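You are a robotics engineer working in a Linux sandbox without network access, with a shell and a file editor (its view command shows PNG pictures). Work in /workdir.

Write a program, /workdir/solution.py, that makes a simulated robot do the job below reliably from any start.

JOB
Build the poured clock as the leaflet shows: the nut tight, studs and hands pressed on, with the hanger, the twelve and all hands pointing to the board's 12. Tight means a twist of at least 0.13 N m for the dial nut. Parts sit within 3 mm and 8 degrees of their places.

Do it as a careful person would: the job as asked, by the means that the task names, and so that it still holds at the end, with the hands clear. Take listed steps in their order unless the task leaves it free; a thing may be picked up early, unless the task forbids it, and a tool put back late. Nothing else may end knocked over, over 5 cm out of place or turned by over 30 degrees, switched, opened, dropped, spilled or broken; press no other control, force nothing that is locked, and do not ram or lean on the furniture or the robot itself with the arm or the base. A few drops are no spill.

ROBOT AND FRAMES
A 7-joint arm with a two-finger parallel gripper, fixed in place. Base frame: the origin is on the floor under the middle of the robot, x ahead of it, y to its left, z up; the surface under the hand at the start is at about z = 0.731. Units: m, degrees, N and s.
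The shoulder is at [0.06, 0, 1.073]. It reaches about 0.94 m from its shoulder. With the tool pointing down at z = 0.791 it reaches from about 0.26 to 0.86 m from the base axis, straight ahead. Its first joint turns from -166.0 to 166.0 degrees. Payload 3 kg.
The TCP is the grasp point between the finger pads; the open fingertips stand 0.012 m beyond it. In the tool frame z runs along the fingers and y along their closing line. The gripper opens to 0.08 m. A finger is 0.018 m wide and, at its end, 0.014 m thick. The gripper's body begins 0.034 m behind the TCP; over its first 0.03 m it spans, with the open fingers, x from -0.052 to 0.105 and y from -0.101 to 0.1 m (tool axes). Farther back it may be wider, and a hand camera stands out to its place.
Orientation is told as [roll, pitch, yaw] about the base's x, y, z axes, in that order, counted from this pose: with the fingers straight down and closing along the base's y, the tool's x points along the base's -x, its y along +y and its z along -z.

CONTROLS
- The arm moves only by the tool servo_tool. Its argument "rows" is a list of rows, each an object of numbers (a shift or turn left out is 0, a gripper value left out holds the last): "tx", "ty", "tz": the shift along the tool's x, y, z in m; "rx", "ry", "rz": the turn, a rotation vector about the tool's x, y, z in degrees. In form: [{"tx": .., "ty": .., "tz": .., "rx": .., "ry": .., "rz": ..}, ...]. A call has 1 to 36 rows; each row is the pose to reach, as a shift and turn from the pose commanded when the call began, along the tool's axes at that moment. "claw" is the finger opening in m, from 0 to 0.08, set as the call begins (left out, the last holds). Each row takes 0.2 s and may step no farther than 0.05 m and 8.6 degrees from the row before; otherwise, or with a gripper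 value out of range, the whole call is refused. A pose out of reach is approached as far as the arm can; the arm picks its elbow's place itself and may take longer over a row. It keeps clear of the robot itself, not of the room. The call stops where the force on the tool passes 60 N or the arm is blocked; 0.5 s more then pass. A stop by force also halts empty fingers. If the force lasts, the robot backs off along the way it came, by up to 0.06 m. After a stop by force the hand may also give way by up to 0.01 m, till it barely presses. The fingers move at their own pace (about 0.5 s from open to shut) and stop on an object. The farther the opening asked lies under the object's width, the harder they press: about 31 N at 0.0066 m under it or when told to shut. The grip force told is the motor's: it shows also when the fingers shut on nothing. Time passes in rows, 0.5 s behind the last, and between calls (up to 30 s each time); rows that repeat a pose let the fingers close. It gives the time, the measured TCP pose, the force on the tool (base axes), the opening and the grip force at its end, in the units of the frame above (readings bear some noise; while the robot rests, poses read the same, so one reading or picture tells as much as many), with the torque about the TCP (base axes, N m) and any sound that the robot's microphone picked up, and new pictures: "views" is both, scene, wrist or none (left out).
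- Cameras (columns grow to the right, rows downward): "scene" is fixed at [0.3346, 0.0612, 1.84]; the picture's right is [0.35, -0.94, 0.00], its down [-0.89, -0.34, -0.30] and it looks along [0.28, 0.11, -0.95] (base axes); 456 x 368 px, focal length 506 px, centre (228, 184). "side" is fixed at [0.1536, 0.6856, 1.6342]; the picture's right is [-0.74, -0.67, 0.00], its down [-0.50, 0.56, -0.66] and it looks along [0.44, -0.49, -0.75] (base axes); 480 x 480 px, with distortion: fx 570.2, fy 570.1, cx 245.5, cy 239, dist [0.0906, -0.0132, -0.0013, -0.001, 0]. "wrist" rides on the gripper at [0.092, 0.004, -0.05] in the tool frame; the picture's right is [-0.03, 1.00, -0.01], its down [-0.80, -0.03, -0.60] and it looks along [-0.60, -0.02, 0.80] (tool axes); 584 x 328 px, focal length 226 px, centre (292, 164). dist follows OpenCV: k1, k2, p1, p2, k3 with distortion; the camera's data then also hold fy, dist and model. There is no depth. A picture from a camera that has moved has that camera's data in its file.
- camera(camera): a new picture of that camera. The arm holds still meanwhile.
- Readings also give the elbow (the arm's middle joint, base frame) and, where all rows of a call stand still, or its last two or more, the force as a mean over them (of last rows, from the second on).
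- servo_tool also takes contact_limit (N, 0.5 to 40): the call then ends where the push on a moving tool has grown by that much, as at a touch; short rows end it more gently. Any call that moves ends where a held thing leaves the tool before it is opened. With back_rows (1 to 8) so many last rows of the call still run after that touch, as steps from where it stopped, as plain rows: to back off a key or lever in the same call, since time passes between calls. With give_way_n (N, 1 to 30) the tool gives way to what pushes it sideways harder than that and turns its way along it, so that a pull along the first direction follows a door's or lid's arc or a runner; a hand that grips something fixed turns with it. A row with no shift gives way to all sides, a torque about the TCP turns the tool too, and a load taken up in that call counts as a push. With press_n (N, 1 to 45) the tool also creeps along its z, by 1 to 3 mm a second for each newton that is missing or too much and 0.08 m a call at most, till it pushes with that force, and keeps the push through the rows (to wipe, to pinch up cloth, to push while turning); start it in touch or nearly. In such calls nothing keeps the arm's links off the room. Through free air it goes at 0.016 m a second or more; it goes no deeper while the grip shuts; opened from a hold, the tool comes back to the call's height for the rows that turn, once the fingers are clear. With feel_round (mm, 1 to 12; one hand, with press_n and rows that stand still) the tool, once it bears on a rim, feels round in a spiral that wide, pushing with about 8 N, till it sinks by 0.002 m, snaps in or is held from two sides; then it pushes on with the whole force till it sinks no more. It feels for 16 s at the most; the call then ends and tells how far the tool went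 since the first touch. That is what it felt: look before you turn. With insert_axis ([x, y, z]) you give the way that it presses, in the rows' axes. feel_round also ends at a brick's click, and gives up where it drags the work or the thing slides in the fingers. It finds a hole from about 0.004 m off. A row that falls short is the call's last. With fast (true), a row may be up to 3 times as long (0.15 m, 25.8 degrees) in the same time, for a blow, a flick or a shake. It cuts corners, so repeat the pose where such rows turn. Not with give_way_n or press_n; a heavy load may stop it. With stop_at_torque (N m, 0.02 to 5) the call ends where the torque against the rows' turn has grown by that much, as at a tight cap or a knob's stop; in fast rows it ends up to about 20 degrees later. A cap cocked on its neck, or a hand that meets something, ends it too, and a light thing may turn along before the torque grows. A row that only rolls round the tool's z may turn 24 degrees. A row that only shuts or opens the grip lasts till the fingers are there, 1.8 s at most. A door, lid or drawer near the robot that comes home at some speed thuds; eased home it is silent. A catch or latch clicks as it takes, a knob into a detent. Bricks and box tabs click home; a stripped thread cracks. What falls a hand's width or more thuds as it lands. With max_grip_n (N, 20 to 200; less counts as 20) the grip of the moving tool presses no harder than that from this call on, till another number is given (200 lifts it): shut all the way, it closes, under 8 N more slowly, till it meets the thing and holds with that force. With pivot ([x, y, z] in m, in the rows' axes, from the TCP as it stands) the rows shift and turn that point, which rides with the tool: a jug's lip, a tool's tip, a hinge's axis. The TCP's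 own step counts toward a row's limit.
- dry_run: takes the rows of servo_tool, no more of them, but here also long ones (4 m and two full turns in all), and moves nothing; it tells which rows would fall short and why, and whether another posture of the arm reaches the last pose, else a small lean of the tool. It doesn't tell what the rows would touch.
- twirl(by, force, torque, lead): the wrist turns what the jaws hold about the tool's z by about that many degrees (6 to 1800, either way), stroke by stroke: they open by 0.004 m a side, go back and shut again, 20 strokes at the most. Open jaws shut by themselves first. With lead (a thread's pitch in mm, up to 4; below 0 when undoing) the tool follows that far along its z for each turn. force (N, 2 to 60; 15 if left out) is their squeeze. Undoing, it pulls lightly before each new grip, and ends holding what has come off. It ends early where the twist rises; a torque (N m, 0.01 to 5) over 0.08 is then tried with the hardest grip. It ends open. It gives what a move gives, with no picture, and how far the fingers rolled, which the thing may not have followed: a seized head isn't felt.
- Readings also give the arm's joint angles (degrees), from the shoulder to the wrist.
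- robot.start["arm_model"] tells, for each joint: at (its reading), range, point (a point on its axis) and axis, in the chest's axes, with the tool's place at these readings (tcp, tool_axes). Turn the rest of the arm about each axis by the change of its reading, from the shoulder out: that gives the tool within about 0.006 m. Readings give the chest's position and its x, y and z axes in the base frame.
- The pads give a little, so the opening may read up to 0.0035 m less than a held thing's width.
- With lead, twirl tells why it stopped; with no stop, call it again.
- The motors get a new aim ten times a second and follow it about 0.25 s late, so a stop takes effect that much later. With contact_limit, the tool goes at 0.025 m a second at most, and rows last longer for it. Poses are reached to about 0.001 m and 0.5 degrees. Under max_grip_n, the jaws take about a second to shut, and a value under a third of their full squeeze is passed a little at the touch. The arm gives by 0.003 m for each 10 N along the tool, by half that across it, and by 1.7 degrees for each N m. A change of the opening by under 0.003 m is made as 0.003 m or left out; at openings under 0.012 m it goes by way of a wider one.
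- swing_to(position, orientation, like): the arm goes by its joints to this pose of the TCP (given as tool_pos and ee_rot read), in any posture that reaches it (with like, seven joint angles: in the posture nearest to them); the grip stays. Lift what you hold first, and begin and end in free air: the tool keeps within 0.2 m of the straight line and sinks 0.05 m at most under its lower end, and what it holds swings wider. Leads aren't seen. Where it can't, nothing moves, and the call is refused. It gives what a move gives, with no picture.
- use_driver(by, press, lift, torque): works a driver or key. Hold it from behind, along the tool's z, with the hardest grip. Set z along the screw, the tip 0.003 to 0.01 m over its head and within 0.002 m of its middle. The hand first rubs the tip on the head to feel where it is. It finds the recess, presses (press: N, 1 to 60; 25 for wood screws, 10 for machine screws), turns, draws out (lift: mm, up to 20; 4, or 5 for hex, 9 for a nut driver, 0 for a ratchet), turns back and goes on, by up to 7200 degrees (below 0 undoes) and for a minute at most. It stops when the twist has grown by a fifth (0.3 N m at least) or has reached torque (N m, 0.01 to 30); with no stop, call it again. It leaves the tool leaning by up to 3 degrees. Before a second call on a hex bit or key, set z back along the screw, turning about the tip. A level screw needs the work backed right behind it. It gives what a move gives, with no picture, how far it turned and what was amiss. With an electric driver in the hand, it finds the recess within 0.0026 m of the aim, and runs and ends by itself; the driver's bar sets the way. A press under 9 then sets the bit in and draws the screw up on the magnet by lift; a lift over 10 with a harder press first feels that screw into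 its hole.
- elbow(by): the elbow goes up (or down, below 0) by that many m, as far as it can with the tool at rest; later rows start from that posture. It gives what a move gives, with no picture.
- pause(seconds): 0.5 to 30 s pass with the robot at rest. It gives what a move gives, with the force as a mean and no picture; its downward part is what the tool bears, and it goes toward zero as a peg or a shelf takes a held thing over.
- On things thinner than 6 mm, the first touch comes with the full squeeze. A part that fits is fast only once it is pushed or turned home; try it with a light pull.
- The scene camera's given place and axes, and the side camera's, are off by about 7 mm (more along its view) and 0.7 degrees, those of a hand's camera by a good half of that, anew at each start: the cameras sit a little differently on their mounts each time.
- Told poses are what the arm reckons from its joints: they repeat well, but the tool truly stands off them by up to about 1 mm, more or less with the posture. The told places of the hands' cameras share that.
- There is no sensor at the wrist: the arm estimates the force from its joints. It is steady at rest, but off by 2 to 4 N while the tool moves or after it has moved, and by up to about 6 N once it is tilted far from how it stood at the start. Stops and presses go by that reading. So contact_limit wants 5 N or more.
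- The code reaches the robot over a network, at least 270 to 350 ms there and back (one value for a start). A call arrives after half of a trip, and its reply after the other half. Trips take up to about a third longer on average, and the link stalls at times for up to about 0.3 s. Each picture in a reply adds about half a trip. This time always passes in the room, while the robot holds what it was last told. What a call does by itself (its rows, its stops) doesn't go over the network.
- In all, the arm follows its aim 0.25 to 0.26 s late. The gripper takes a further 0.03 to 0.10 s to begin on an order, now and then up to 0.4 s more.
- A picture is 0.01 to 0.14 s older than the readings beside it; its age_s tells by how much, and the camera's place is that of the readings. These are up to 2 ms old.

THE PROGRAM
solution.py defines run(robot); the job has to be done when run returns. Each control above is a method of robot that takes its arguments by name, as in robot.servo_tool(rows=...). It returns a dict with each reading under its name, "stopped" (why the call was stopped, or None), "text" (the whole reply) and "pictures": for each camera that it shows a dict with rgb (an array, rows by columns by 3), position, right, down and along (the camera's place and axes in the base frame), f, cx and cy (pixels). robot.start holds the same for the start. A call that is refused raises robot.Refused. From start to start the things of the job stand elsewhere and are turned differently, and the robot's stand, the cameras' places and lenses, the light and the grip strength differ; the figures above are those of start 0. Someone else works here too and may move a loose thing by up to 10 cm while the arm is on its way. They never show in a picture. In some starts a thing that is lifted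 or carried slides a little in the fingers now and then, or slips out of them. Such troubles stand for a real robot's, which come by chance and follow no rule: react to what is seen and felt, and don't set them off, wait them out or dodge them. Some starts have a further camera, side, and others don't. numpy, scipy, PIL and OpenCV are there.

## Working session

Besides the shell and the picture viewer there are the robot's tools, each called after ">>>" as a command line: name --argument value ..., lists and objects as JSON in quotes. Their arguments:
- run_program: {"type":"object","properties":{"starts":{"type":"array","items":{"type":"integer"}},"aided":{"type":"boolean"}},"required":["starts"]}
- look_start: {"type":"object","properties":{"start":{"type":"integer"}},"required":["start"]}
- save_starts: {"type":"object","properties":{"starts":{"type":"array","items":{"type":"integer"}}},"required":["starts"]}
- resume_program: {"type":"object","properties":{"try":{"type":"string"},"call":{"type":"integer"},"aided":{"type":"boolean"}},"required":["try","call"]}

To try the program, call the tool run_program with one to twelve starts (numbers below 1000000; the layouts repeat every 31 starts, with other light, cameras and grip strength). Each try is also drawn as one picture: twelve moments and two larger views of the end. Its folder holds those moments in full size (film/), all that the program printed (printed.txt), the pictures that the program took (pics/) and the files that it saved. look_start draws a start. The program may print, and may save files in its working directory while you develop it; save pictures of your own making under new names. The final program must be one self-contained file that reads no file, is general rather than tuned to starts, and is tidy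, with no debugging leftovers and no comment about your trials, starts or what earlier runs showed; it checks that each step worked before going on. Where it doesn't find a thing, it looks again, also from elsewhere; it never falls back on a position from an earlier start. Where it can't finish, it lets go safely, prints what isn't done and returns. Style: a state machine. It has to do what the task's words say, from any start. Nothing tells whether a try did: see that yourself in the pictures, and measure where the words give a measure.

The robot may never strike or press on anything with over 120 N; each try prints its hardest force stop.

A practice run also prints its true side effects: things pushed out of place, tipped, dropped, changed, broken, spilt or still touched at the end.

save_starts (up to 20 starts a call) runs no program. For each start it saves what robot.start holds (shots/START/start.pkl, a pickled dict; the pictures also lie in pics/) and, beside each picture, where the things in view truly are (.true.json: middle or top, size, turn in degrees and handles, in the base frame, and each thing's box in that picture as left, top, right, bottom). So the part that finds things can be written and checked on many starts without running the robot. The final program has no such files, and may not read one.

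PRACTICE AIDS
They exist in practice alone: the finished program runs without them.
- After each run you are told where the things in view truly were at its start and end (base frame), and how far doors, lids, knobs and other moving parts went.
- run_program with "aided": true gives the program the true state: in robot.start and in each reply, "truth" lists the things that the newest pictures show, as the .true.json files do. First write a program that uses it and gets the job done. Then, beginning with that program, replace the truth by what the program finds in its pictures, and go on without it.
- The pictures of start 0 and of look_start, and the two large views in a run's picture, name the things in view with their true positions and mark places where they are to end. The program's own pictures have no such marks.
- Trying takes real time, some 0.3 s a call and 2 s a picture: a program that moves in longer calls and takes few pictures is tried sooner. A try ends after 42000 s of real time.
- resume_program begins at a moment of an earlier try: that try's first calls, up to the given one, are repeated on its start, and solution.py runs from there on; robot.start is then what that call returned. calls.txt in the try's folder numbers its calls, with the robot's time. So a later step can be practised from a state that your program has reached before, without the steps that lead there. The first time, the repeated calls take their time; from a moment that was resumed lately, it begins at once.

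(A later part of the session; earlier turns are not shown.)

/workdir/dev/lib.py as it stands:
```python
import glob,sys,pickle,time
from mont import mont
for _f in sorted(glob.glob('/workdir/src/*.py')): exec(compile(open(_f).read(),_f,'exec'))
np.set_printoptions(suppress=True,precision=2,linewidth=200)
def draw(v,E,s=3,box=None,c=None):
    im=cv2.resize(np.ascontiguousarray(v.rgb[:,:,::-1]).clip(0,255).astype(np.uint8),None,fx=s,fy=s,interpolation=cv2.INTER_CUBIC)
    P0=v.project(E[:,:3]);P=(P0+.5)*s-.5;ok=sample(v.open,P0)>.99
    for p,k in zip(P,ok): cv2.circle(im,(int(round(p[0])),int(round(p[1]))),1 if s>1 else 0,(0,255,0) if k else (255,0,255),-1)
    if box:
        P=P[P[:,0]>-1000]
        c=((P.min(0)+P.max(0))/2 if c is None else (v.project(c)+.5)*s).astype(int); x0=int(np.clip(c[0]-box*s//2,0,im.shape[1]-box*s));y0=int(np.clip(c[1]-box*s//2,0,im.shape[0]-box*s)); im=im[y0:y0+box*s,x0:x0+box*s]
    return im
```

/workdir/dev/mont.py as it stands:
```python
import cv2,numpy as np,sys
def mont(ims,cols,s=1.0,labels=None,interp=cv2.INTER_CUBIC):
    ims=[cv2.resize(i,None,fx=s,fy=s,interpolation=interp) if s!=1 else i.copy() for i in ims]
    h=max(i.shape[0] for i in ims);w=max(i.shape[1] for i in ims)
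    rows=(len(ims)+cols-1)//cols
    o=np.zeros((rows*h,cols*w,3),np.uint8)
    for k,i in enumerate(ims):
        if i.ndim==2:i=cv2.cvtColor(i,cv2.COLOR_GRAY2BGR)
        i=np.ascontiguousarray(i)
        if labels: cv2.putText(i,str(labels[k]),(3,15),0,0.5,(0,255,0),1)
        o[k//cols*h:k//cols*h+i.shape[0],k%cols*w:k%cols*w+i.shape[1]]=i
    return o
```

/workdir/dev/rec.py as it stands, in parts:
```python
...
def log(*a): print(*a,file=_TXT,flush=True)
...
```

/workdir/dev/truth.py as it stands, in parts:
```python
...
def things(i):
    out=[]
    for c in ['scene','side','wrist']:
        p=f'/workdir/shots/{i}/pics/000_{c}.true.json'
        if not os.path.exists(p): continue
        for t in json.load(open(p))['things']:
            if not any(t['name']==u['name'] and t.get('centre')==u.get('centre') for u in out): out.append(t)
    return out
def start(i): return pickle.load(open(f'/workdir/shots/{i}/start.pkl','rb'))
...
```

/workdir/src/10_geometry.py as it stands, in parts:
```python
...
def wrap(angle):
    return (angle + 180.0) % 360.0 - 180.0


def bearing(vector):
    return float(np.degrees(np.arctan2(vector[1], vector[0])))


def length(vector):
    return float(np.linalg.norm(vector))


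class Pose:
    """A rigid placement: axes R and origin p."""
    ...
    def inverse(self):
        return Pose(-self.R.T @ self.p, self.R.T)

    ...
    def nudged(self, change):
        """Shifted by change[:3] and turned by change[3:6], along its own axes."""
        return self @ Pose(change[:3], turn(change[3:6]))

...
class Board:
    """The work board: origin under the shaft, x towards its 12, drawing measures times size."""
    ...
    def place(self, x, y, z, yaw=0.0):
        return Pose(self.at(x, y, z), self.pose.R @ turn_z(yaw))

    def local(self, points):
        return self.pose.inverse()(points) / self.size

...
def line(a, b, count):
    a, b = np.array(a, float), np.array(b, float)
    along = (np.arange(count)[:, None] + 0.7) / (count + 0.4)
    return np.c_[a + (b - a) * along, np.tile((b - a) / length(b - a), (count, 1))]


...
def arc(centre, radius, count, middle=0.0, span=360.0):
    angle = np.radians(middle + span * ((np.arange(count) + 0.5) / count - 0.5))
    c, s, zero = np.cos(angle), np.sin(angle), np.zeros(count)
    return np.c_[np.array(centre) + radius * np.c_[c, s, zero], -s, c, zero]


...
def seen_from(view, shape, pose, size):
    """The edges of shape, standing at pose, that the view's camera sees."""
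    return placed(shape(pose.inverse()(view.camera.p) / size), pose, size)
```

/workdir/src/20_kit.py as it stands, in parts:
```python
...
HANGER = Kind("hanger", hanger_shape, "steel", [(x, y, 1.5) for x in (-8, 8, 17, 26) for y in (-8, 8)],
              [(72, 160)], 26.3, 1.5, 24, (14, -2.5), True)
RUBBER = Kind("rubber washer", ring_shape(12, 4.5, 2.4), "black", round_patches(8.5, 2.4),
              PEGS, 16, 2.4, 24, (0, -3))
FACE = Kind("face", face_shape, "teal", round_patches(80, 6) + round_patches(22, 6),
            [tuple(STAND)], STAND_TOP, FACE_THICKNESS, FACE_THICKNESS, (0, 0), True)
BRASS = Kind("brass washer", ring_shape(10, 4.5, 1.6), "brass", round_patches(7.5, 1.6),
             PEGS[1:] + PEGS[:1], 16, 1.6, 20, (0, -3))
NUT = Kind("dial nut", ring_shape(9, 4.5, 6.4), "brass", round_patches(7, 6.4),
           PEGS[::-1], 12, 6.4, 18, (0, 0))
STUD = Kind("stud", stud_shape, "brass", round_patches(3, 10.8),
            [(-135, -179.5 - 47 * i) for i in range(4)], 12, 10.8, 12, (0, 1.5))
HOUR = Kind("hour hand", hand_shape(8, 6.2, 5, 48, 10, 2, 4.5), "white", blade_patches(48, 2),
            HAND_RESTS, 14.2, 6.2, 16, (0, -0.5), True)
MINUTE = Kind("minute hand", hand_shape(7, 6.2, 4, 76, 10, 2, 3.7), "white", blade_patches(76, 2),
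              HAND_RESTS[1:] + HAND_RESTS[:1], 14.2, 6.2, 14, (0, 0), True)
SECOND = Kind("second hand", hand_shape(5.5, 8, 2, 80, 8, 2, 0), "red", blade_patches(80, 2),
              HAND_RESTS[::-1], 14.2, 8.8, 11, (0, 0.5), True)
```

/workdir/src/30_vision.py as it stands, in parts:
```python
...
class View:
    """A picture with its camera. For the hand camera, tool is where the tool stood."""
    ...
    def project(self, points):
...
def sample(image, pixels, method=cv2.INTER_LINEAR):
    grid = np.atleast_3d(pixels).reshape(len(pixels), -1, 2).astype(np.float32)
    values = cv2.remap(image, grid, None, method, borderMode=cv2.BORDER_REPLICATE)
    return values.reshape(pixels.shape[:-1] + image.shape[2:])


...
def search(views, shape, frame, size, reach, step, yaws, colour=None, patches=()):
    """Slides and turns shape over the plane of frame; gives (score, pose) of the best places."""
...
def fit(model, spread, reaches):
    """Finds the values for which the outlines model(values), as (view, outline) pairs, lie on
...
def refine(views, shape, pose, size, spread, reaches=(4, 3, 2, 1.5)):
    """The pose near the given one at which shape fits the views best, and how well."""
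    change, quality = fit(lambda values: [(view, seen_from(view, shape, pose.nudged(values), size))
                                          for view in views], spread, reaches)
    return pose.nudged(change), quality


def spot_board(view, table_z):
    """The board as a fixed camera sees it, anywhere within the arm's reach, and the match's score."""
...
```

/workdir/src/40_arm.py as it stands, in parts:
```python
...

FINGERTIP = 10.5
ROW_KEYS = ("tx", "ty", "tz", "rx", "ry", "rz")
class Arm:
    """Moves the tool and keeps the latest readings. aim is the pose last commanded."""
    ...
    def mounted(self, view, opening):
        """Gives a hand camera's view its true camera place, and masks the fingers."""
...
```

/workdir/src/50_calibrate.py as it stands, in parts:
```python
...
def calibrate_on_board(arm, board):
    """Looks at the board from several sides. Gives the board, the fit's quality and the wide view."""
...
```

```bash
cd /workdir && cat > dev/replay.py <<'E'
from lib import *
class Replay:
    """plays a log back as a robot (calls must be the same as in the run)"""
    class Refused(Exception): pass
    def __init__(s,d):
        s.L=pickle.load(open(f'/workdir/runs/{d}/log.pkl','rb')); s.start=s.L[0][2]; s.i=1
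    def __getattr__(s,n):
        def f(**k):
            while s.L[s.i][0]!=n: s.i+=1
            s.i+=1; return s.L[s.i-1][2]
        return f
def load(d):
    import os
    r=Replay(d); arm=Arm(r)
    p=f'/workdir/runs/{d}/cal.pkl'
    if os.path.exists(p):
        bp,bR,sz,mp,mR,g=pickle.load(open(p,'rb'));board=Board(Pose(bp,bR),sz);arm.mount_error=Pose(mp,mR);arm.grey=g
    else:
        board,sc=spot_board(View(r.start['pictures']['scene']),731)
        board,q,wide=calibrate_on_board(arm,board)
        pickle.dump((board.pose.p,board.pose.R,board.size,arm.mount_error.p,arm.mount_error.R,arm.grey),open(p,'wb'))
    V={};op=80
    for i,(n,k,o) in enumerate(r.L):
        if 'opening' in o: op=o['opening']*1000
        if i and 'wrist' in o.get('pictures',{}): V[i]=arm.mounted(View(o['pictures']['wrist']),op)
    return arm,board,V,r.L
E
cat > dev/t1.py <<'E'
from replay import *
for d in ['006_start3','006_start1']:
    arm,board,V,L=load(d)
    print(board.pose.p,board.size,list(V))
    vs=list(V.values())[5:]
    cv2.imwrite(f'/workdir/v/{d}.png',mont([v.rgb[:,:,::-1].clip(0,255).astype(np.uint8) for v in vs[:16]],3))
E
cd dev && OMP_NUM_THREADS=1 python3 t1.py
```

```text
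[733.18 -82.11 739.1 ] 0.9561976773484931 [2, 4, 6, 8, 10, 28, 30, 32, 34, 36, 38, 40, 42, 44, 46, 48, 50, 52, 54, 56, 58, 60]
[ 671.45 -199.24  740.06] 0.9601959858682774 [2, 4, 6, 8, 10, 24, 26, 28, 30, 32, 34, 36, 38, 40, 42, 44, 46, 48, 50, 52, 54, 56]
```

View /workdir/v/006_start3.png

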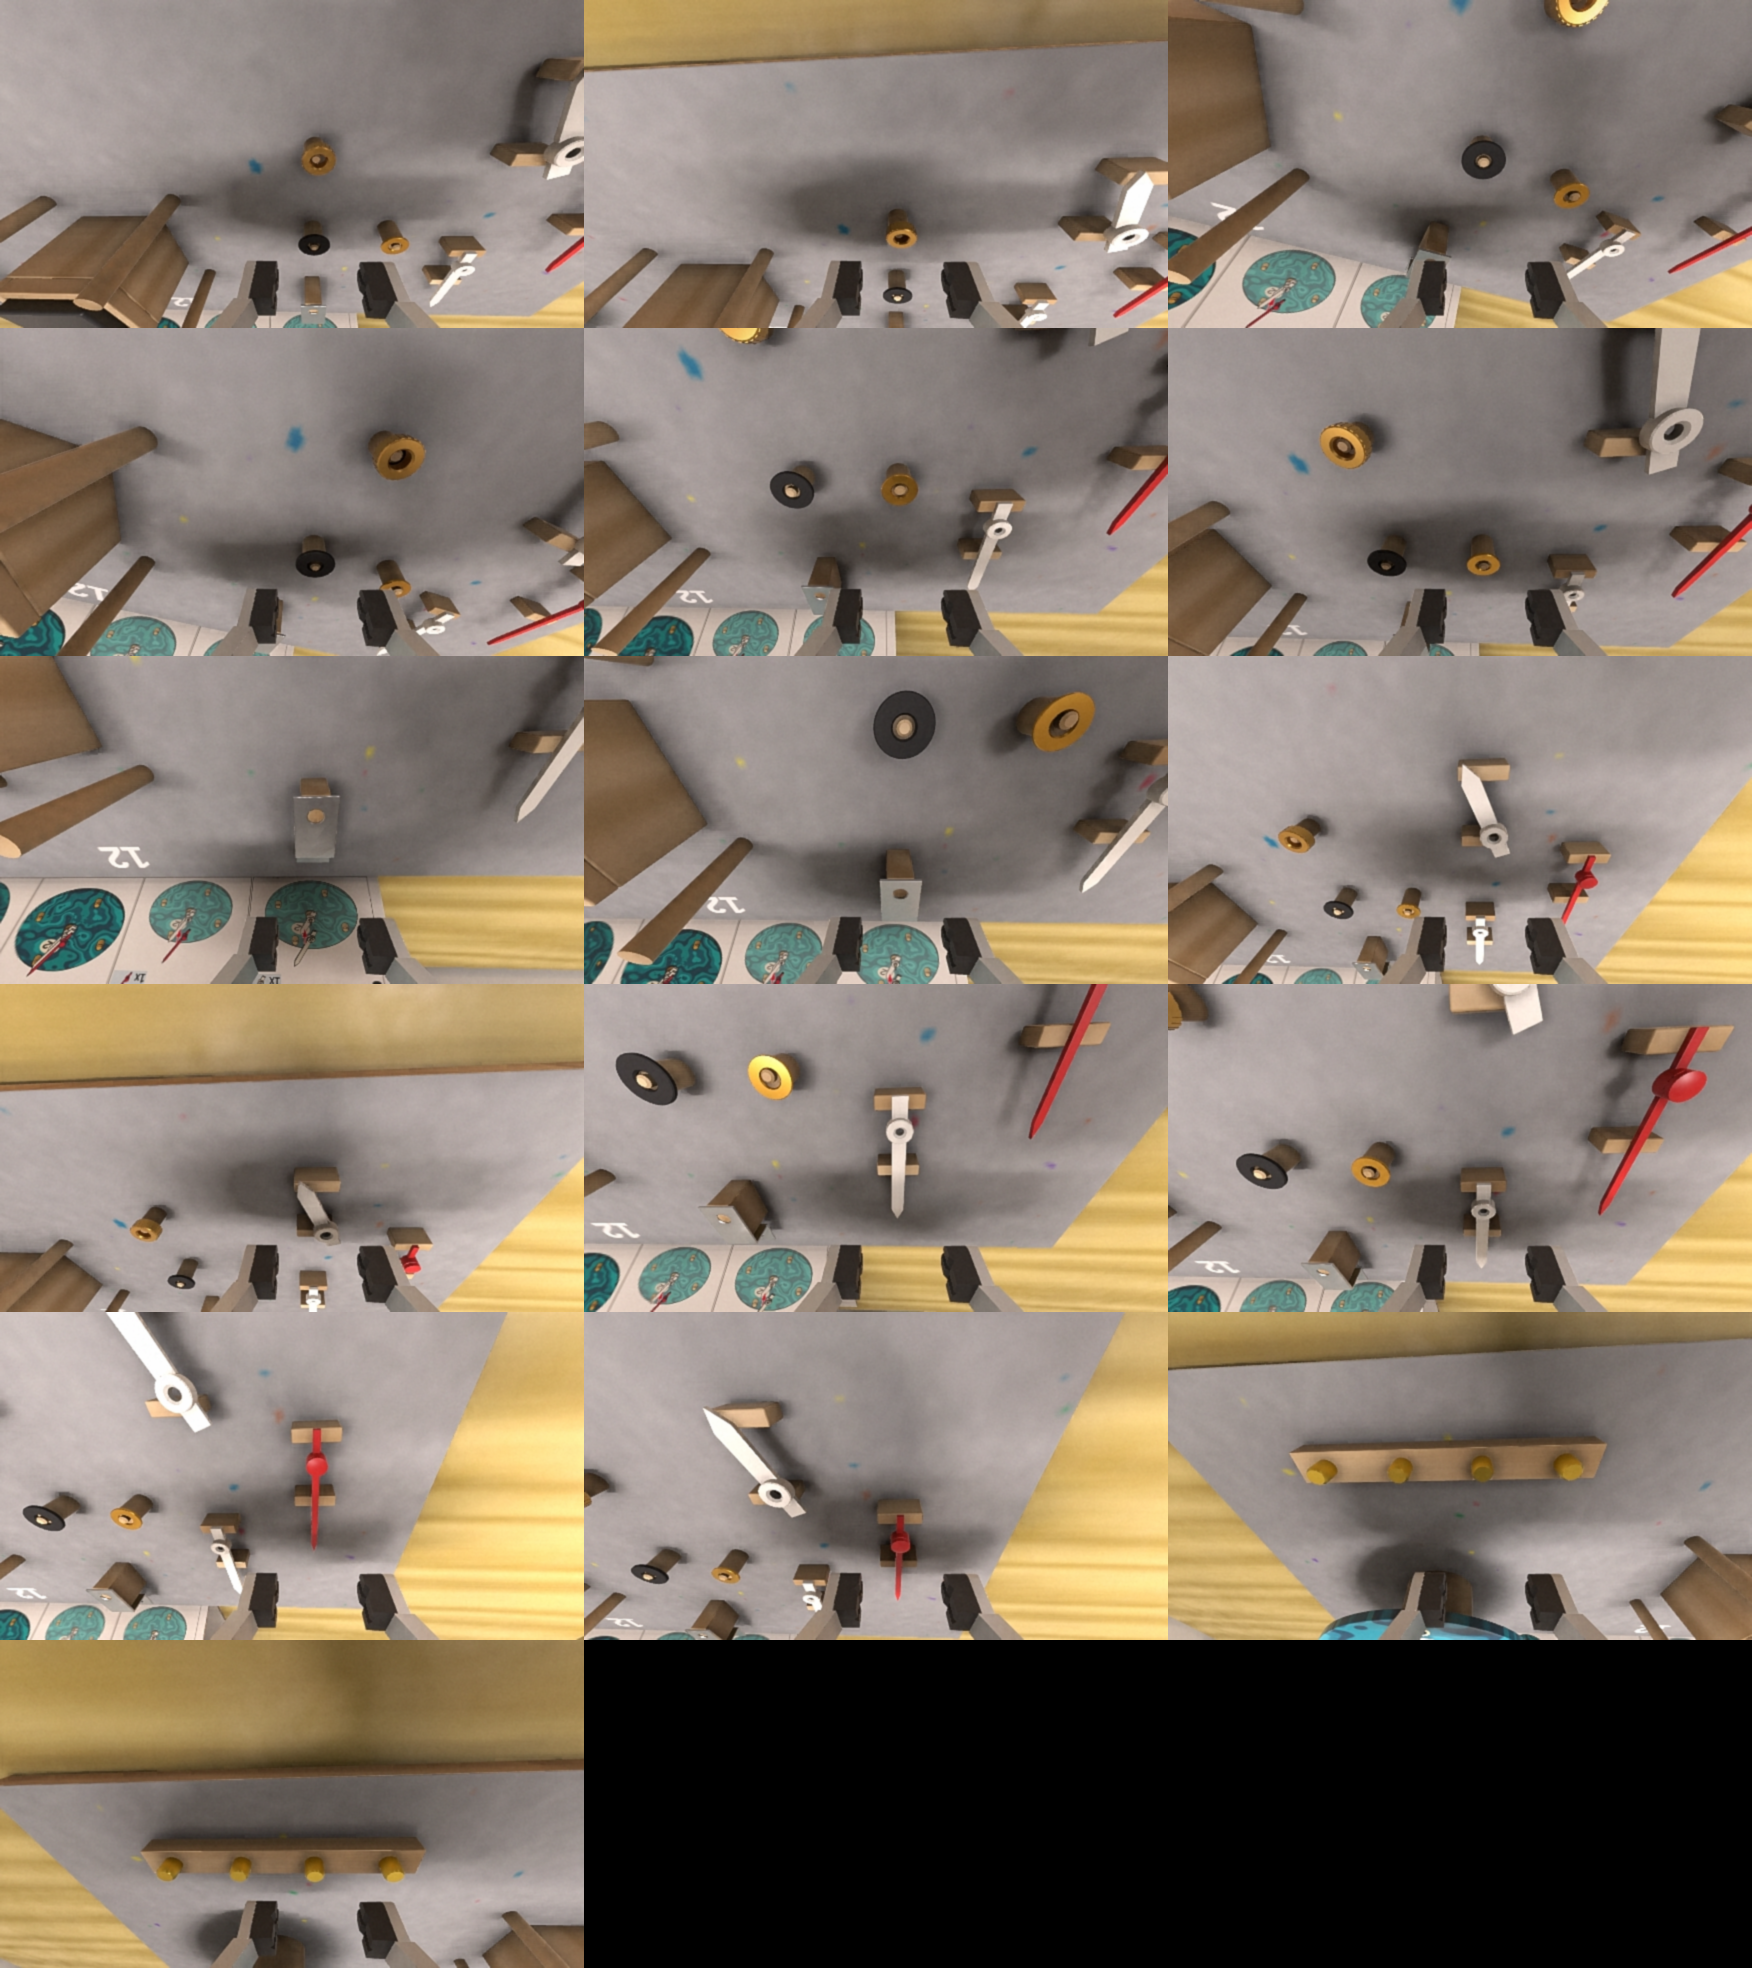

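```bash
cd /workdir && sed -i 's/^FINGERTIP = 10.5/FINGERTIP = 12.0/' src/40_arm.py && cat > dev/t2.py <<'E'
from replay import *
import truth
N={'hanger':'clock hanger','stud':'hour stud','face':'poured clock face'}
ims=[]
for d in ['006_start3','006_start1']:
    arm,board,V,L=load(d); T=truth.things(int(d.split('start')[1]))
    vs=list(V.values())[5:]
    for n,k in enumerate([NUT,RUBBER,BRASS,HANGER,HOUR,MINUTE,SECOND,STUD,FACE]):
        views=vs[2*n:2*n+2]
        rest=k.rests[1 if k is STUD else 0]
        t=time.time()
        f=search(views,k.shape,board.place(*rest,k.rest_z),board.size,30,1.0,np.arange(-180,180,3.) if k.pointed else [0],k.colour,k.patches)
        p,q=refine(views,k.shape,f[0][1],board.size,[3,3,.5,0,0,5 if k.pointed else 0])
        tt=min([x for x in T if x['name']==N.get(k.name,k.name)],key=lambda x:length(np.array(x['centre'])*1000-p.p))
        c=np.array(tt['centre'])*1000
        print(k.name,[round(s,2) for s,_ in f],'q %.2f'%q,'local',board.local(p.p),'truth in part',p.inverse()(c)/board.size,'yaw %.1f'%wrap(p.yaw-90-tt['yaw']),'%.1fs'%(time.time()-t))
        if d=='006_start3' and k is not FACE: ims+=[draw(v,seen_from(v,k.shape,p,board.size),3,130 if k.pointed else 130,) if k.pointed else draw(v,seen_from(v,k.shape,p,board.size),6,65) for v in views]
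cv2.imwrite('/workdir/v/a.png',mont(ims,4))
E
cd dev && OMP_NUM_THREADS=1 python3 t2.py
```

```text
dial nut [1.07, 0.34, 0.2, 0.07] q 0.90 local [-94.49 161.74  11.75] truth in part [ 0.09 -0.39  3.83] yaw 11.1 0.0s
rubber washer [1.1, 0.55, 0.23, 0.2] q 0.94 local [-19.41 160.38  15.48] truth in part [-0.54  0.27  2.19] yaw 0.1 0.0s
brass washer [1.14, 0.5, 0.15, 0.06] q 0.78 local [-18.06 220.02  15.71] truth in part [ 0.1  -0.08  0.92] yaw 28.1 0.0s
hanger [0.99, 0.69, 0.61, 0.59] q 0.97 local [ 70.18 160.25  26.19] truth in part [19.6   0.3  -7.48] yaw 0.0 0.6s
hour hand [0.84, 0.43, 0.43, 0.33] q 0.70 local [-96.41 287.03  13.84] truth in part [14.9  -0.13  2.78] yaw 0.6 0.5s
minute hand [1.03, 0.53, 0.51, 0.5] q 0.93 local [ 10.12 280.2   13.99] truth in part [28.47  0.1   2.63] yaw 0.0 0.7s
second hand [1.02, 0.67, 0.64, 0.52] q 0.92 local [-59.57 350.25  14.34] truth in part [29.75 -0.14  4.38] yaw 0.1 0.6s
stud [1.12, 0.45, 0.2, 0.03] q 0.97 local [-134.37 -226.99   11.75] truth in part [-0.77 -0.1   2.79] yaw -129.9 0.0s
face [1.06, 0.63, 0.6, 0.58] q 0.96 local [  33.71 -274.14   55.18] truth in part [ 0.06 -0.21  3.28] yaw 0.2 0.5s
dial nut [1.06, 0.35, 0.19, 0.08] q 0.84 local [-95.16 159.75  12.03] truth in part [-0.07  0.12  3.53] yaw 164.9 0.0s
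rubber washer [1.12, 0.49, 0.29, 0.22] q 0.83 local [-19.97 160.15  15.87] truth in part [-0.27  0.12  1.77] yaw -0.1 0.0s
brass washer [1.14, 0.38, 0.22, 0.21] q 0.83 local [-19.8  219.77  16.05] truth in part [-0.54 -0.13  1.6 ] yaw -2.1 0.0s
hanger [0.91, 0.59, 0.59, 0.59] q 0.88 local [ 72.9  150.57  26.3 ] truth in part [18.93 -0.04 -6.57] yaw -0.1 0.5s
hour hand [0.88, 0.48, 0.45, 0.39] q 0.66 local [-93.95 287.89  14.19] truth in part [14.72 -0.19  3.45] yaw -0.3 0.5s
minute hand [1.07, 0.6, 0.56, 0.51] q 0.90 local [  8.95 279.81  14.32] truth in part [27.87  0.29  3.32] yaw -0.1 0.6s
second hand [1.03, 0.69, 0.58, 0.58] q 0.95 local [-60.7  349.67  14.43] truth in part [29.51 -0.05  4.26] yaw -0.1 0.5s
stud [1.03, 0.32, 0.17, 0.13] q 0.96 local [-133.84 -227.24   12.23] truth in part [-0.78 -0.1   3.33] yaw 68.9 0.0s
face [1.11, 0.64, 0.63, 0.56] q 0.98 local [  31.82 -264.32   55.08] truth in part [ 0.09 -0.61  3.19] yaw -0.6 0.4s
```

View /workdir/v/a.png

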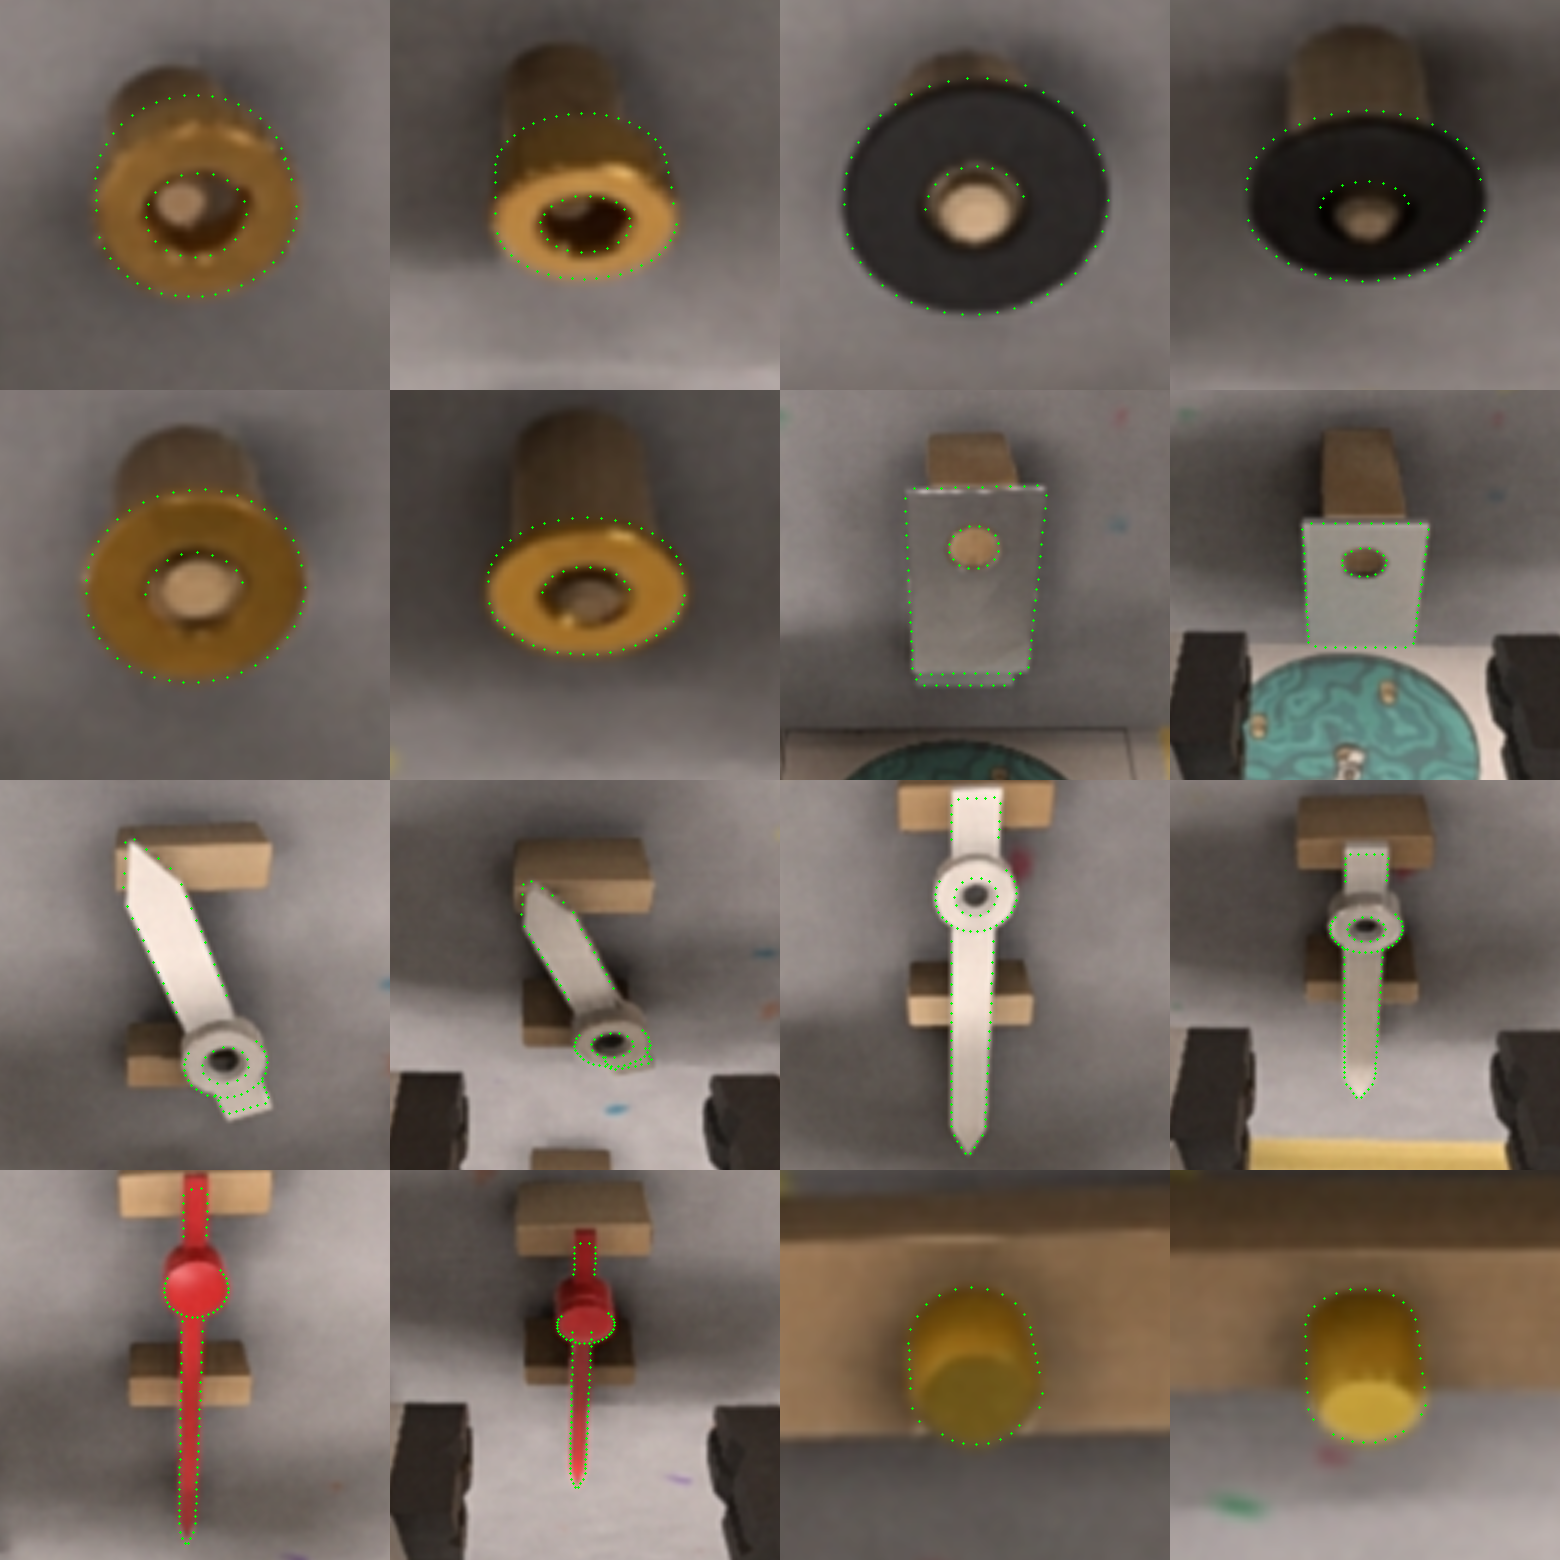

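```bash
cd /workdir && cat > dev/t3.py <<'E'
from replay import *
def hs(hub, hub_top, half_width, tip, point, blade_top, bore,tail):
    def shape(eye):
        near = bearing(eye)
        edges = [arc([0, 0, hub_top], hub, 26, near + 180, 200)]
        for s in (1,-1):
            edges+=[line([hub+4,s*half_width,blade_top],[tip-point,s*half_width,blade_top],16),line([tip,0,blade_top],[tip-point,s*half_width,blade_top],6),line([-hub-2,s*half_width,blade_top],[-tail,s*half_width,blade_top],4)]
        edges.append(line([-tail,half_width,blade_top if eye[0]>-tail else 0],[-tail,-half_width,blade_top if eye[0]>-tail else 0],6))
        if bore>.5: edges.append(arc([0, 0, hub_top], bore, 14))
        return np.vstack(edges)
    return shape
for d in ['006_start3','006_start1']:
    arm,board,V,L=load(d)
    vs=list(V.values())[5:]
    for n,k,P in [(4,HOUR,(8,6.2,5,47,10,2,4.5,18)),(5,MINUTE,(7,6.2,4,75,10,2,3.7,18)),(6,SECOND,(5.5,8,2,79,6,2,0,18))]:
        views=vs[2*n:2*n+2]
        f=search(views,k.shape,board.place(*k.rests[0],k.rest_z),board.size,30,1.0,np.arange(-180,180,3.),k.colour,k.patches)
        p,q=refine(views,k.shape,f[0][1],board.size,[3,3,.01,0,0,5])
        val,q=fit(lambda x:[(v,seen_from(v,hs(*(np.array(P)+x[6:])),p.nudged(x),board.size)) for v in vs[4:14]],[2,2,.01,0,0,2,1,1,1,2,2,1,1 if P[6] else 0,2],(3,2,1.5,1.5))
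        print(k.name,np.array(P)+val[6:],val[:6],q)
E
cd dev && OMP_NUM_THREADS=1 python3 t3.py
```

```text
hour hand [ 7.66  6.23  5.   46.14 10.15  2.63  4.12 17.95] [ 0.3   0.15  0.    0.    0.   -0.19] 0.913135593220339
minute hand [ 6.83  5.74  4.05 73.75 10.48  2.6   3.32 17.87] [ 0.71  0.   -0.    0.    0.    0.07] 0.889367816091954
second hand [ 5.56  8.08  1.97 77.04  7.92  2.33  0.   17.3 ] [-0.44  0.01  0.    0.    0.    0.01] 0.962800875273523
hour hand [ 7.62  6.55  5.01 45.99  9.9   2.87  4.16 18.14] [ 0.26 -0.01  0.    0.    0.   -0.23] 0.9324009324009324
minute hand [ 6.68  6.43  4.01 74.07 10.38  2.9   3.32 17.73] [ 0.33  0.02 -0.    0.    0.   -0.02] 0.9523141654978962
second hand [ 5.4   8.51  1.95 76.52  7.87  2.95  0.   17.84] [-0.05 -0.02  0.    0.    0.   -0.06] 0.9668615984405458
```

```bash
cd /workdir && grep -v '^  #' runs/007_start3/log.txt | cut -c1-150; python3 - <<'E'
import pickle
L=pickle.load(open('/workdir/runs/007_start3/log.pkl','rb'))
print(L[3][2]['text']); print({k:v for k,v in L[3][2].items() if k not in('text','pictures')})
print(L[0][2]['arm_model'])
E
```

```text
start pos [-0.7  0.9  0. ] err [-0.7  0.9  0. ] rerr [-0.12  0.08 -0.1 ]
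[0.3, 0, 0] pos [0.3 0.3 0.2] err [0.  0.3 0.2] rerr [-0.02  0.1  -0.1 ]
[0.3, 0, 0] pos [ 0.7 -0.3 -0.6] err [ 0.1 -0.3 -0.6] rerr [-0.12  0.08 -0.1 ]
[0.3, 0, 0] pos [ 0.8 -0.3 -0.5] err [-0.1 -0.3 -0.5] rerr [-0.12  0.08 -0.1 ]
[0.3, 0, 0] pos [ 0.8 -0.3 -0.5] err [-0.4 -0.3 -0.5] rerr [-0.12  0.08 -0.1 ]
[0.3, 0, 0] pos [ 1.4 -0.1 -0.5] err [-0.1 -0.1 -0.5] rerr [-0.12  0.08 -0.1 ]
[0.3, 0, 0] pos [ 1.4 -0.4 -0.4] err [-0.4 -0.4 -0.4] rerr [-0.12  0.08 -0.1 ]
[-0.3, 0, 0] pos [ 1.4 -0.4 -0.4] err [-0.1 -0.4 -0.4] rerr [-0.12  0.08 -0.1 ]
[-0.3, 0, 0] pos [ 1.4 -0.4 -0.4] err [ 0.2 -0.4 -0.4] rerr [-0.12  0.08 -0.1 ]
[-0.3, 0, 0] pos [ 1.4 -0.4 -0.4] err [ 0.5 -0.4 -0.4] rerr [-0.12  0.08 -0.1 ]
[-0.3, 0, 0] pos [ 0.5 -0.4 -0.7] err [-0.1 -0.4 -0.7] rerr [-0.02  0.1  -0.1 ]
[0, 0.3, 0] pos [ 1.1  0.9 -0.2] err [ 0.5  0.6 -0.2] rerr [-0.12  0.08 -0.1 ]
[0, 0.3, 0] pos [ 1.   0.8 -0.2] err [ 0.4  0.2 -0.2] rerr [-0.12  0.08 -0.1 ]
[0, 0.3, 0] pos [ 1.   0.8 -0.2] err [ 0.4 -0.1 -0.2] rerr [-0.12  0.08 -0.1 ]
[0, 0.3, 0] pos [ 1.   0.8 -0.2] err [ 0.4 -0.4 -0.2] rerr [-0.12  0.08 -0.1 ]
[0, 0.3, 0] pos [ 0.3  1.5 -0.4] err [-0.3  0.  -0.4] rerr [-0.12  0.08 -0.1 ]
[0, 0, -1] pos [ 0.4  1.4 -1.3] err [-0.2 -0.1 -0.3] rerr [-0.12  0.08 -0.1 ]
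[0, 0, -1] pos [ 0.1  1.5 -2.4] err [-0.5  0.  -0.4] rerr [-0.12  0.08 -0.1 ]
[0, 0, -1] pos [ 0.2  1.5 -3.6] err [-0.4  0.  -0.6] rerr [-0.12  0.08 -0.1 ]
[0, 0, -3] pos [ 0.4  1.5 -6.5] err [-0.2  0.  -0.5] rerr [-0.12  0.08 -0.1 ]
[0, 0, -3] pos [ 0.1  1.5 -9.5] err [-0.5  0.  -0.5] rerr [-0.12  0.08 -0.1 ]
[0, 0, -3] pos [  0.2   1.3 -12.4] err [-0.4 -0.2 -0.4] rerr [-0.12  0.08 -0.1 ]
[0, 0, -3] pos [  0.4   1.3 -15.3] err [-0.2 -0.2 -0.3] rerr [-0.12  0.08 -0.1 ]
[0, 0, -8] pos [  0.7   1.3 -23.4] err [ 0.1 -0.2 -0.4] rerr [-0.12  0.08 -0.1 ]
[0, 0, -8] pos [  0.5   1.4 -31.4] err [-0.1 -0.1 -0.4] rerr [-0.12  0.08 -0.1 ]
[0, 0, -8] pos [  0.8   1.4 -38.9] err [ 0.2 -0.1  0.1] rerr [-0.12  0.08 -0.1 ]
[0, 0, 0] pos [  0.6   1.4 -39. ] err [ 0.  -0.1  0. ] rerr [-0.12  0.08 -0.1 ]
[0, 0, 0] pos [  0.5   1.4 -39.1] err [-0.1 -0.1 -0.1] rerr [-0.12  0.08 -0.1 ]
('r', [0, 0, 0.2]) pos [  0.5   1.4 -39.1] err [-0.1 -0.1 -0.1] rerr [-0.12  0.08 -0.3 ]
('r', [0, 0, 0.2]) pos [  0.5   1.4 -39.1] err [-0.1 -0.1 -0.1] rerr [-0.12  0.08  0.  ]
('r', [0, 0, 0.2]) pos [  0.5   1.4 -39.1] err [-0.1 -0.1 -0.1] rerr [-0.12  0.08 -0.2 ]
('r', [0, 0, 0.2]) pos [  0.5   1.5 -39.1] err [-0.1  0.  -0.1] rerr [-0.12  0.08  0.1 ]
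('r', [0, 0.2, 0]) pos [  0.5   1.4 -39.1] err [-0.1 -0.1 -0.1] rerr [-0.12 -0.12  0.1 ]
('r', [0, 0.2, 0]) pos [  0.5   1.4 -39.1] err [-0.1 -0.1 -0.1] rerr [-0.12 -0.32  0.1 ]
('r', [0, 0.2, 0]) pos [  0.7   1.4 -39. ] err [ 0.1 -0.1  0. ] rerr [0.16 0.14 0.1 ]
('r', [0, 0.2, 0]) pos [  0.6   1.4 -39.1] err [ 0.  -0.1 -0.1] rerr [ 0.16 -0.06  0.1 ]
again pos [-0.3 -0.4 -0.8] err [-0.3 -0.4 -0.8] rerr [-0.03  0.2   0.1 ]
again pos [ 0.2 -0.4  0.4] err [ 0.2 -0.4  0.4] rerr [-0.02  0.1   0.1 ]
again pos [ 0.  -0.2 -0.5] err [ 0.  -0.2 -0.5] rerr [-0.03  0.2   0.1 ]
again pos [-0.3 -0.2 -0.3] err [-0.3 -0.2 -0.3] rerr [-0.03  0.2   0.1 ]
clock: 6.2
tool_pos: [0.7007, -0.0803, 0.8994]
ee_rot: [-0.1, 0.1, 9.9]
force: [-0.6, -0.4, 2.0]
moment: [0.1, -0.1, 0.07]
opening: 0.0799
grip_force: 0.1
joint angles: [2.9, 28.9, -11.0, 105.1, 7.1, 46.8, -21.5]
elbow: [0.284, -0.004, 1.31]
joints allow a turn about the tool's z of: [170.0, -220.0]
chest position: [-0.0002, -0.0001, 1.073]
chest axes: [[1.0, 0.0, 0.0001], [0.0, 1.0, 0.0], [-0.0001, 0.0, 1.0]]
{'stopped': None, 'clock': 6.2, 'tool_pos': [0.7007, -0.0803, 0.8994], 'ee_rot': [-0.1, 0.1, 9.9], 'force': [-0.6, -0.4, 2.0], 'moment': [0.1, -0.1, 0.07], 'opening': 0.0799, 'grip_force': 0.1, 'joint angles': [2.9, 28.9, -11.0, 105.1, 7.1, 46.8, -21.5], 'elbow': [0.284, -0.004, 1.31], "joints allow a turn about the tool's z of": [170.0, -220.0], 'chest position': [-0.0002, -0.0001, 1.073], 'chest axes': [[1.0, 0.0, 0.0001], [0.0, 1.0, 0.0], [-0.0001, 0.0, 1.0]], 'truth': [{'name': 'clock hanger', 'centre': [0.788, 0.085, 0.757], 'size': [0.023, 0.059, 0.016], 'yaw': -79.0, 'tilt': 0, 'foot_top_z': [0.749, 0.765]}, {'name': 'rubber washer', 'centre': [0.685, 0.065, 0.756], 'size': [0.023, 0.023, 0.002], 'yaw': -79.0, 'tilt': 0, 'foot_top_z':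 [0.754, 0.757]}, {'name': 'poured clock face', 'centre': [0.815, -0.333, 0.795], 'size': [0.172, 0.172, 0.006], 'yaw': 96.0, 'tilt': 0, 'foot_top_z': [0.792, 0.797]}, {'name': 'brass washer', 'centre': [0.676, 0.121, 0.755], 'size': [0.019, 0.019, 0.002], 'yaw': -107.0, 'tilt': 0, 'foot_top_z': [0.754, 0.756]}, {'name': 'dial nut', 'centre': [0.615, 0.052, 0.754], 'size': [0.017, 0.017, 0.006], 'yaw': -90.0, 'tilt': 0, 'foot_top_z': [0.751, 0.757]}, {'name': 'hour stud', 'centre': [0.64, -0.276, 0.753], 'size': [0.011, 0.011, 0.015], 'yaw': -173.0, 'tilt': 0, 'foot_top_z': [0.746, 0.761]}, {'name': 'hour stud', 'centre': [0.648, -0.32, 0.753], 'size': [0.011, 0.011, 0.015], 'yaw': 51.0, 'tilt': 0, 'foot_top_z': [0.746, 0.761]}, {'name': 'hour stud', 'centre': [0.657, -0.364, 0.753], 'size': [0.011, 0.011, 0.015], 'yaw': -103.0, 'tilt': 0, 'foot_top_z': [0.746, 0.761]}, {'name': 'hour stud', 'centre': [0.666, -0.408, 0.753], 'size': [0.011, 0.011, 0.015], 'yaw': -113.0, 'tilt': 0, 'foot_top_z': [0.746, 0.761]}, {'name': 'hour hand', 'centre': [0.578, 0.162, 0.755], 'size': [0.015, 0.061, 0.006], 'yaw': 122.0, 'tilt': 0, 'foot_top_z': [0.753, 0.758]}, {'name': 'minute hand', 'centre': [0.718, 0.188, 0.755], 'size': [0.013, 0.088, 0.006], 'yaw': -79.0, 'tilt': 0, 'foot_top_z': [0.753, 0.758]}, {'name': 'second hand', 'centre': [0.641, 0.241, 0.757], 'size': [0.011, 0.092, 0.009], 'yaw': -79.0, 'tilt': 0, 'foot_top_z': [0.753, 0.761]}, {'name': 'clock movement', 'centre': [0.734, -0.082, 0.813], 'size': [0.054, 0.054, 0.051], 'yaw': -79.0, 'tilt': 0, 'foot_top_z': [0.787, 0.838]}, {'name': 'clock work board', 'centre': [0.715, -0.086, 0.765], 'size': [0.823, 0.325, 0.082], 'yaw': -79.0, 'tilt': 0, 'foot_top_z': [0.724, 0.806]}, {'name': 'clock leaflet', 'centre': [0.97, -0.036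, 0.856], 'size': [0.42, 0.193, 0.265], 'yaw': -79.0, 'tilt': 0, 'foot_top_z': [0.724, 0.989]}]}
{'at': [18.61, -30.62, 0.95, 153.99, 0.59, 56.66, 19.11], 'range': [[-164.0, 164.0], [-99.0, 99.0], [-164.0, 164.0], [6.0, 174.0], [-164.0, 164.0], [-33.0, 179.0], [-209.0, 119.0]], 'point': [[0.06, 0.0, 0.0], [0.06, 0.0, 0.0], [-0.0925, -0.0514, 0.2719], [-0.0257, -0.0274, 0.314], [0.3199, 0.0932, 0.1716], [0.3199, 0.0932, 0.1716], [0.403, 0.122, 0.0646]], 'axis': [[0.0, 0.0, 1.0], [-0.3192, 0.9477, 0.0], [-0.4827, -0.1626, 0.8606], [-0.3327, 0.943, -0.0084], [0.7891, 0.2734, -0.5501], [-0.3273, 0.9449, 0.0002], [-0.0006, 0.0, -1.0]], 'slides': [False, False, False, False, False, False, False], 'tcp': [0.403, 0.122, -0.0354], 'tool_axes': [[-1.0, 0.0001, 0.0006], [0.0001, 1.0, 0.0], [-0.0006, 0.0, -1.0]]}
```

```bash
cd /workdir && cat > dev/t4.py <<'E'
from replay import *
arm,board,V,L=load('006_start3')
vs=list(V.values())
def ortho(v,x0,x1,y0,y1,z,res):
    X,Y=np.meshgrid(np.arange(x1,x0,-res),np.arange(y1,y0,-res),indexing='ij')
    P=board.pose(np.stack([X,Y,np.full_like(X,z)],-1)*board.size)
    im=np.ascontiguousarray(sample(v.rgb,v.project(P))[:,:,::-1]).clip(0,255).astype(np.uint8)
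    for x in range(int(np.ceil(x0/10))*10,int(x1),10):
        r=int((x1-x)/res); cv2.line(im,(0,r),(im.shape[1] if x%50==0 else 8,r),(0,255,0),1); cv2.putText(im,str(x),(10,r+4),0,.35,(0,255,0))
    for y in range(int(np.ceil(y0/10))*10,int(y1),10):
        c=int((y1-y)/res); cv2.line(im,(c,0),(c,8),(0,255,0),1); cv2.putText(im,str(y),(c-10,20),0,.35,(0,255,0))
    return im
cv2.imwrite('/workdir/v/a.png',mont([ortho(vs[5+8],-160,-40,245,315,14,.25),ortho(vs[5+10],-30,90,245,315,14,.25),ortho(vs[5+12],-100,20,315,385,14,.25),ortho(vs[5+10],30,150,125,195,26.3,.25)],4))
E
cd dev && OMP_NUM_THREADS=1 python3 t4.py
```

```text
(no output)
```

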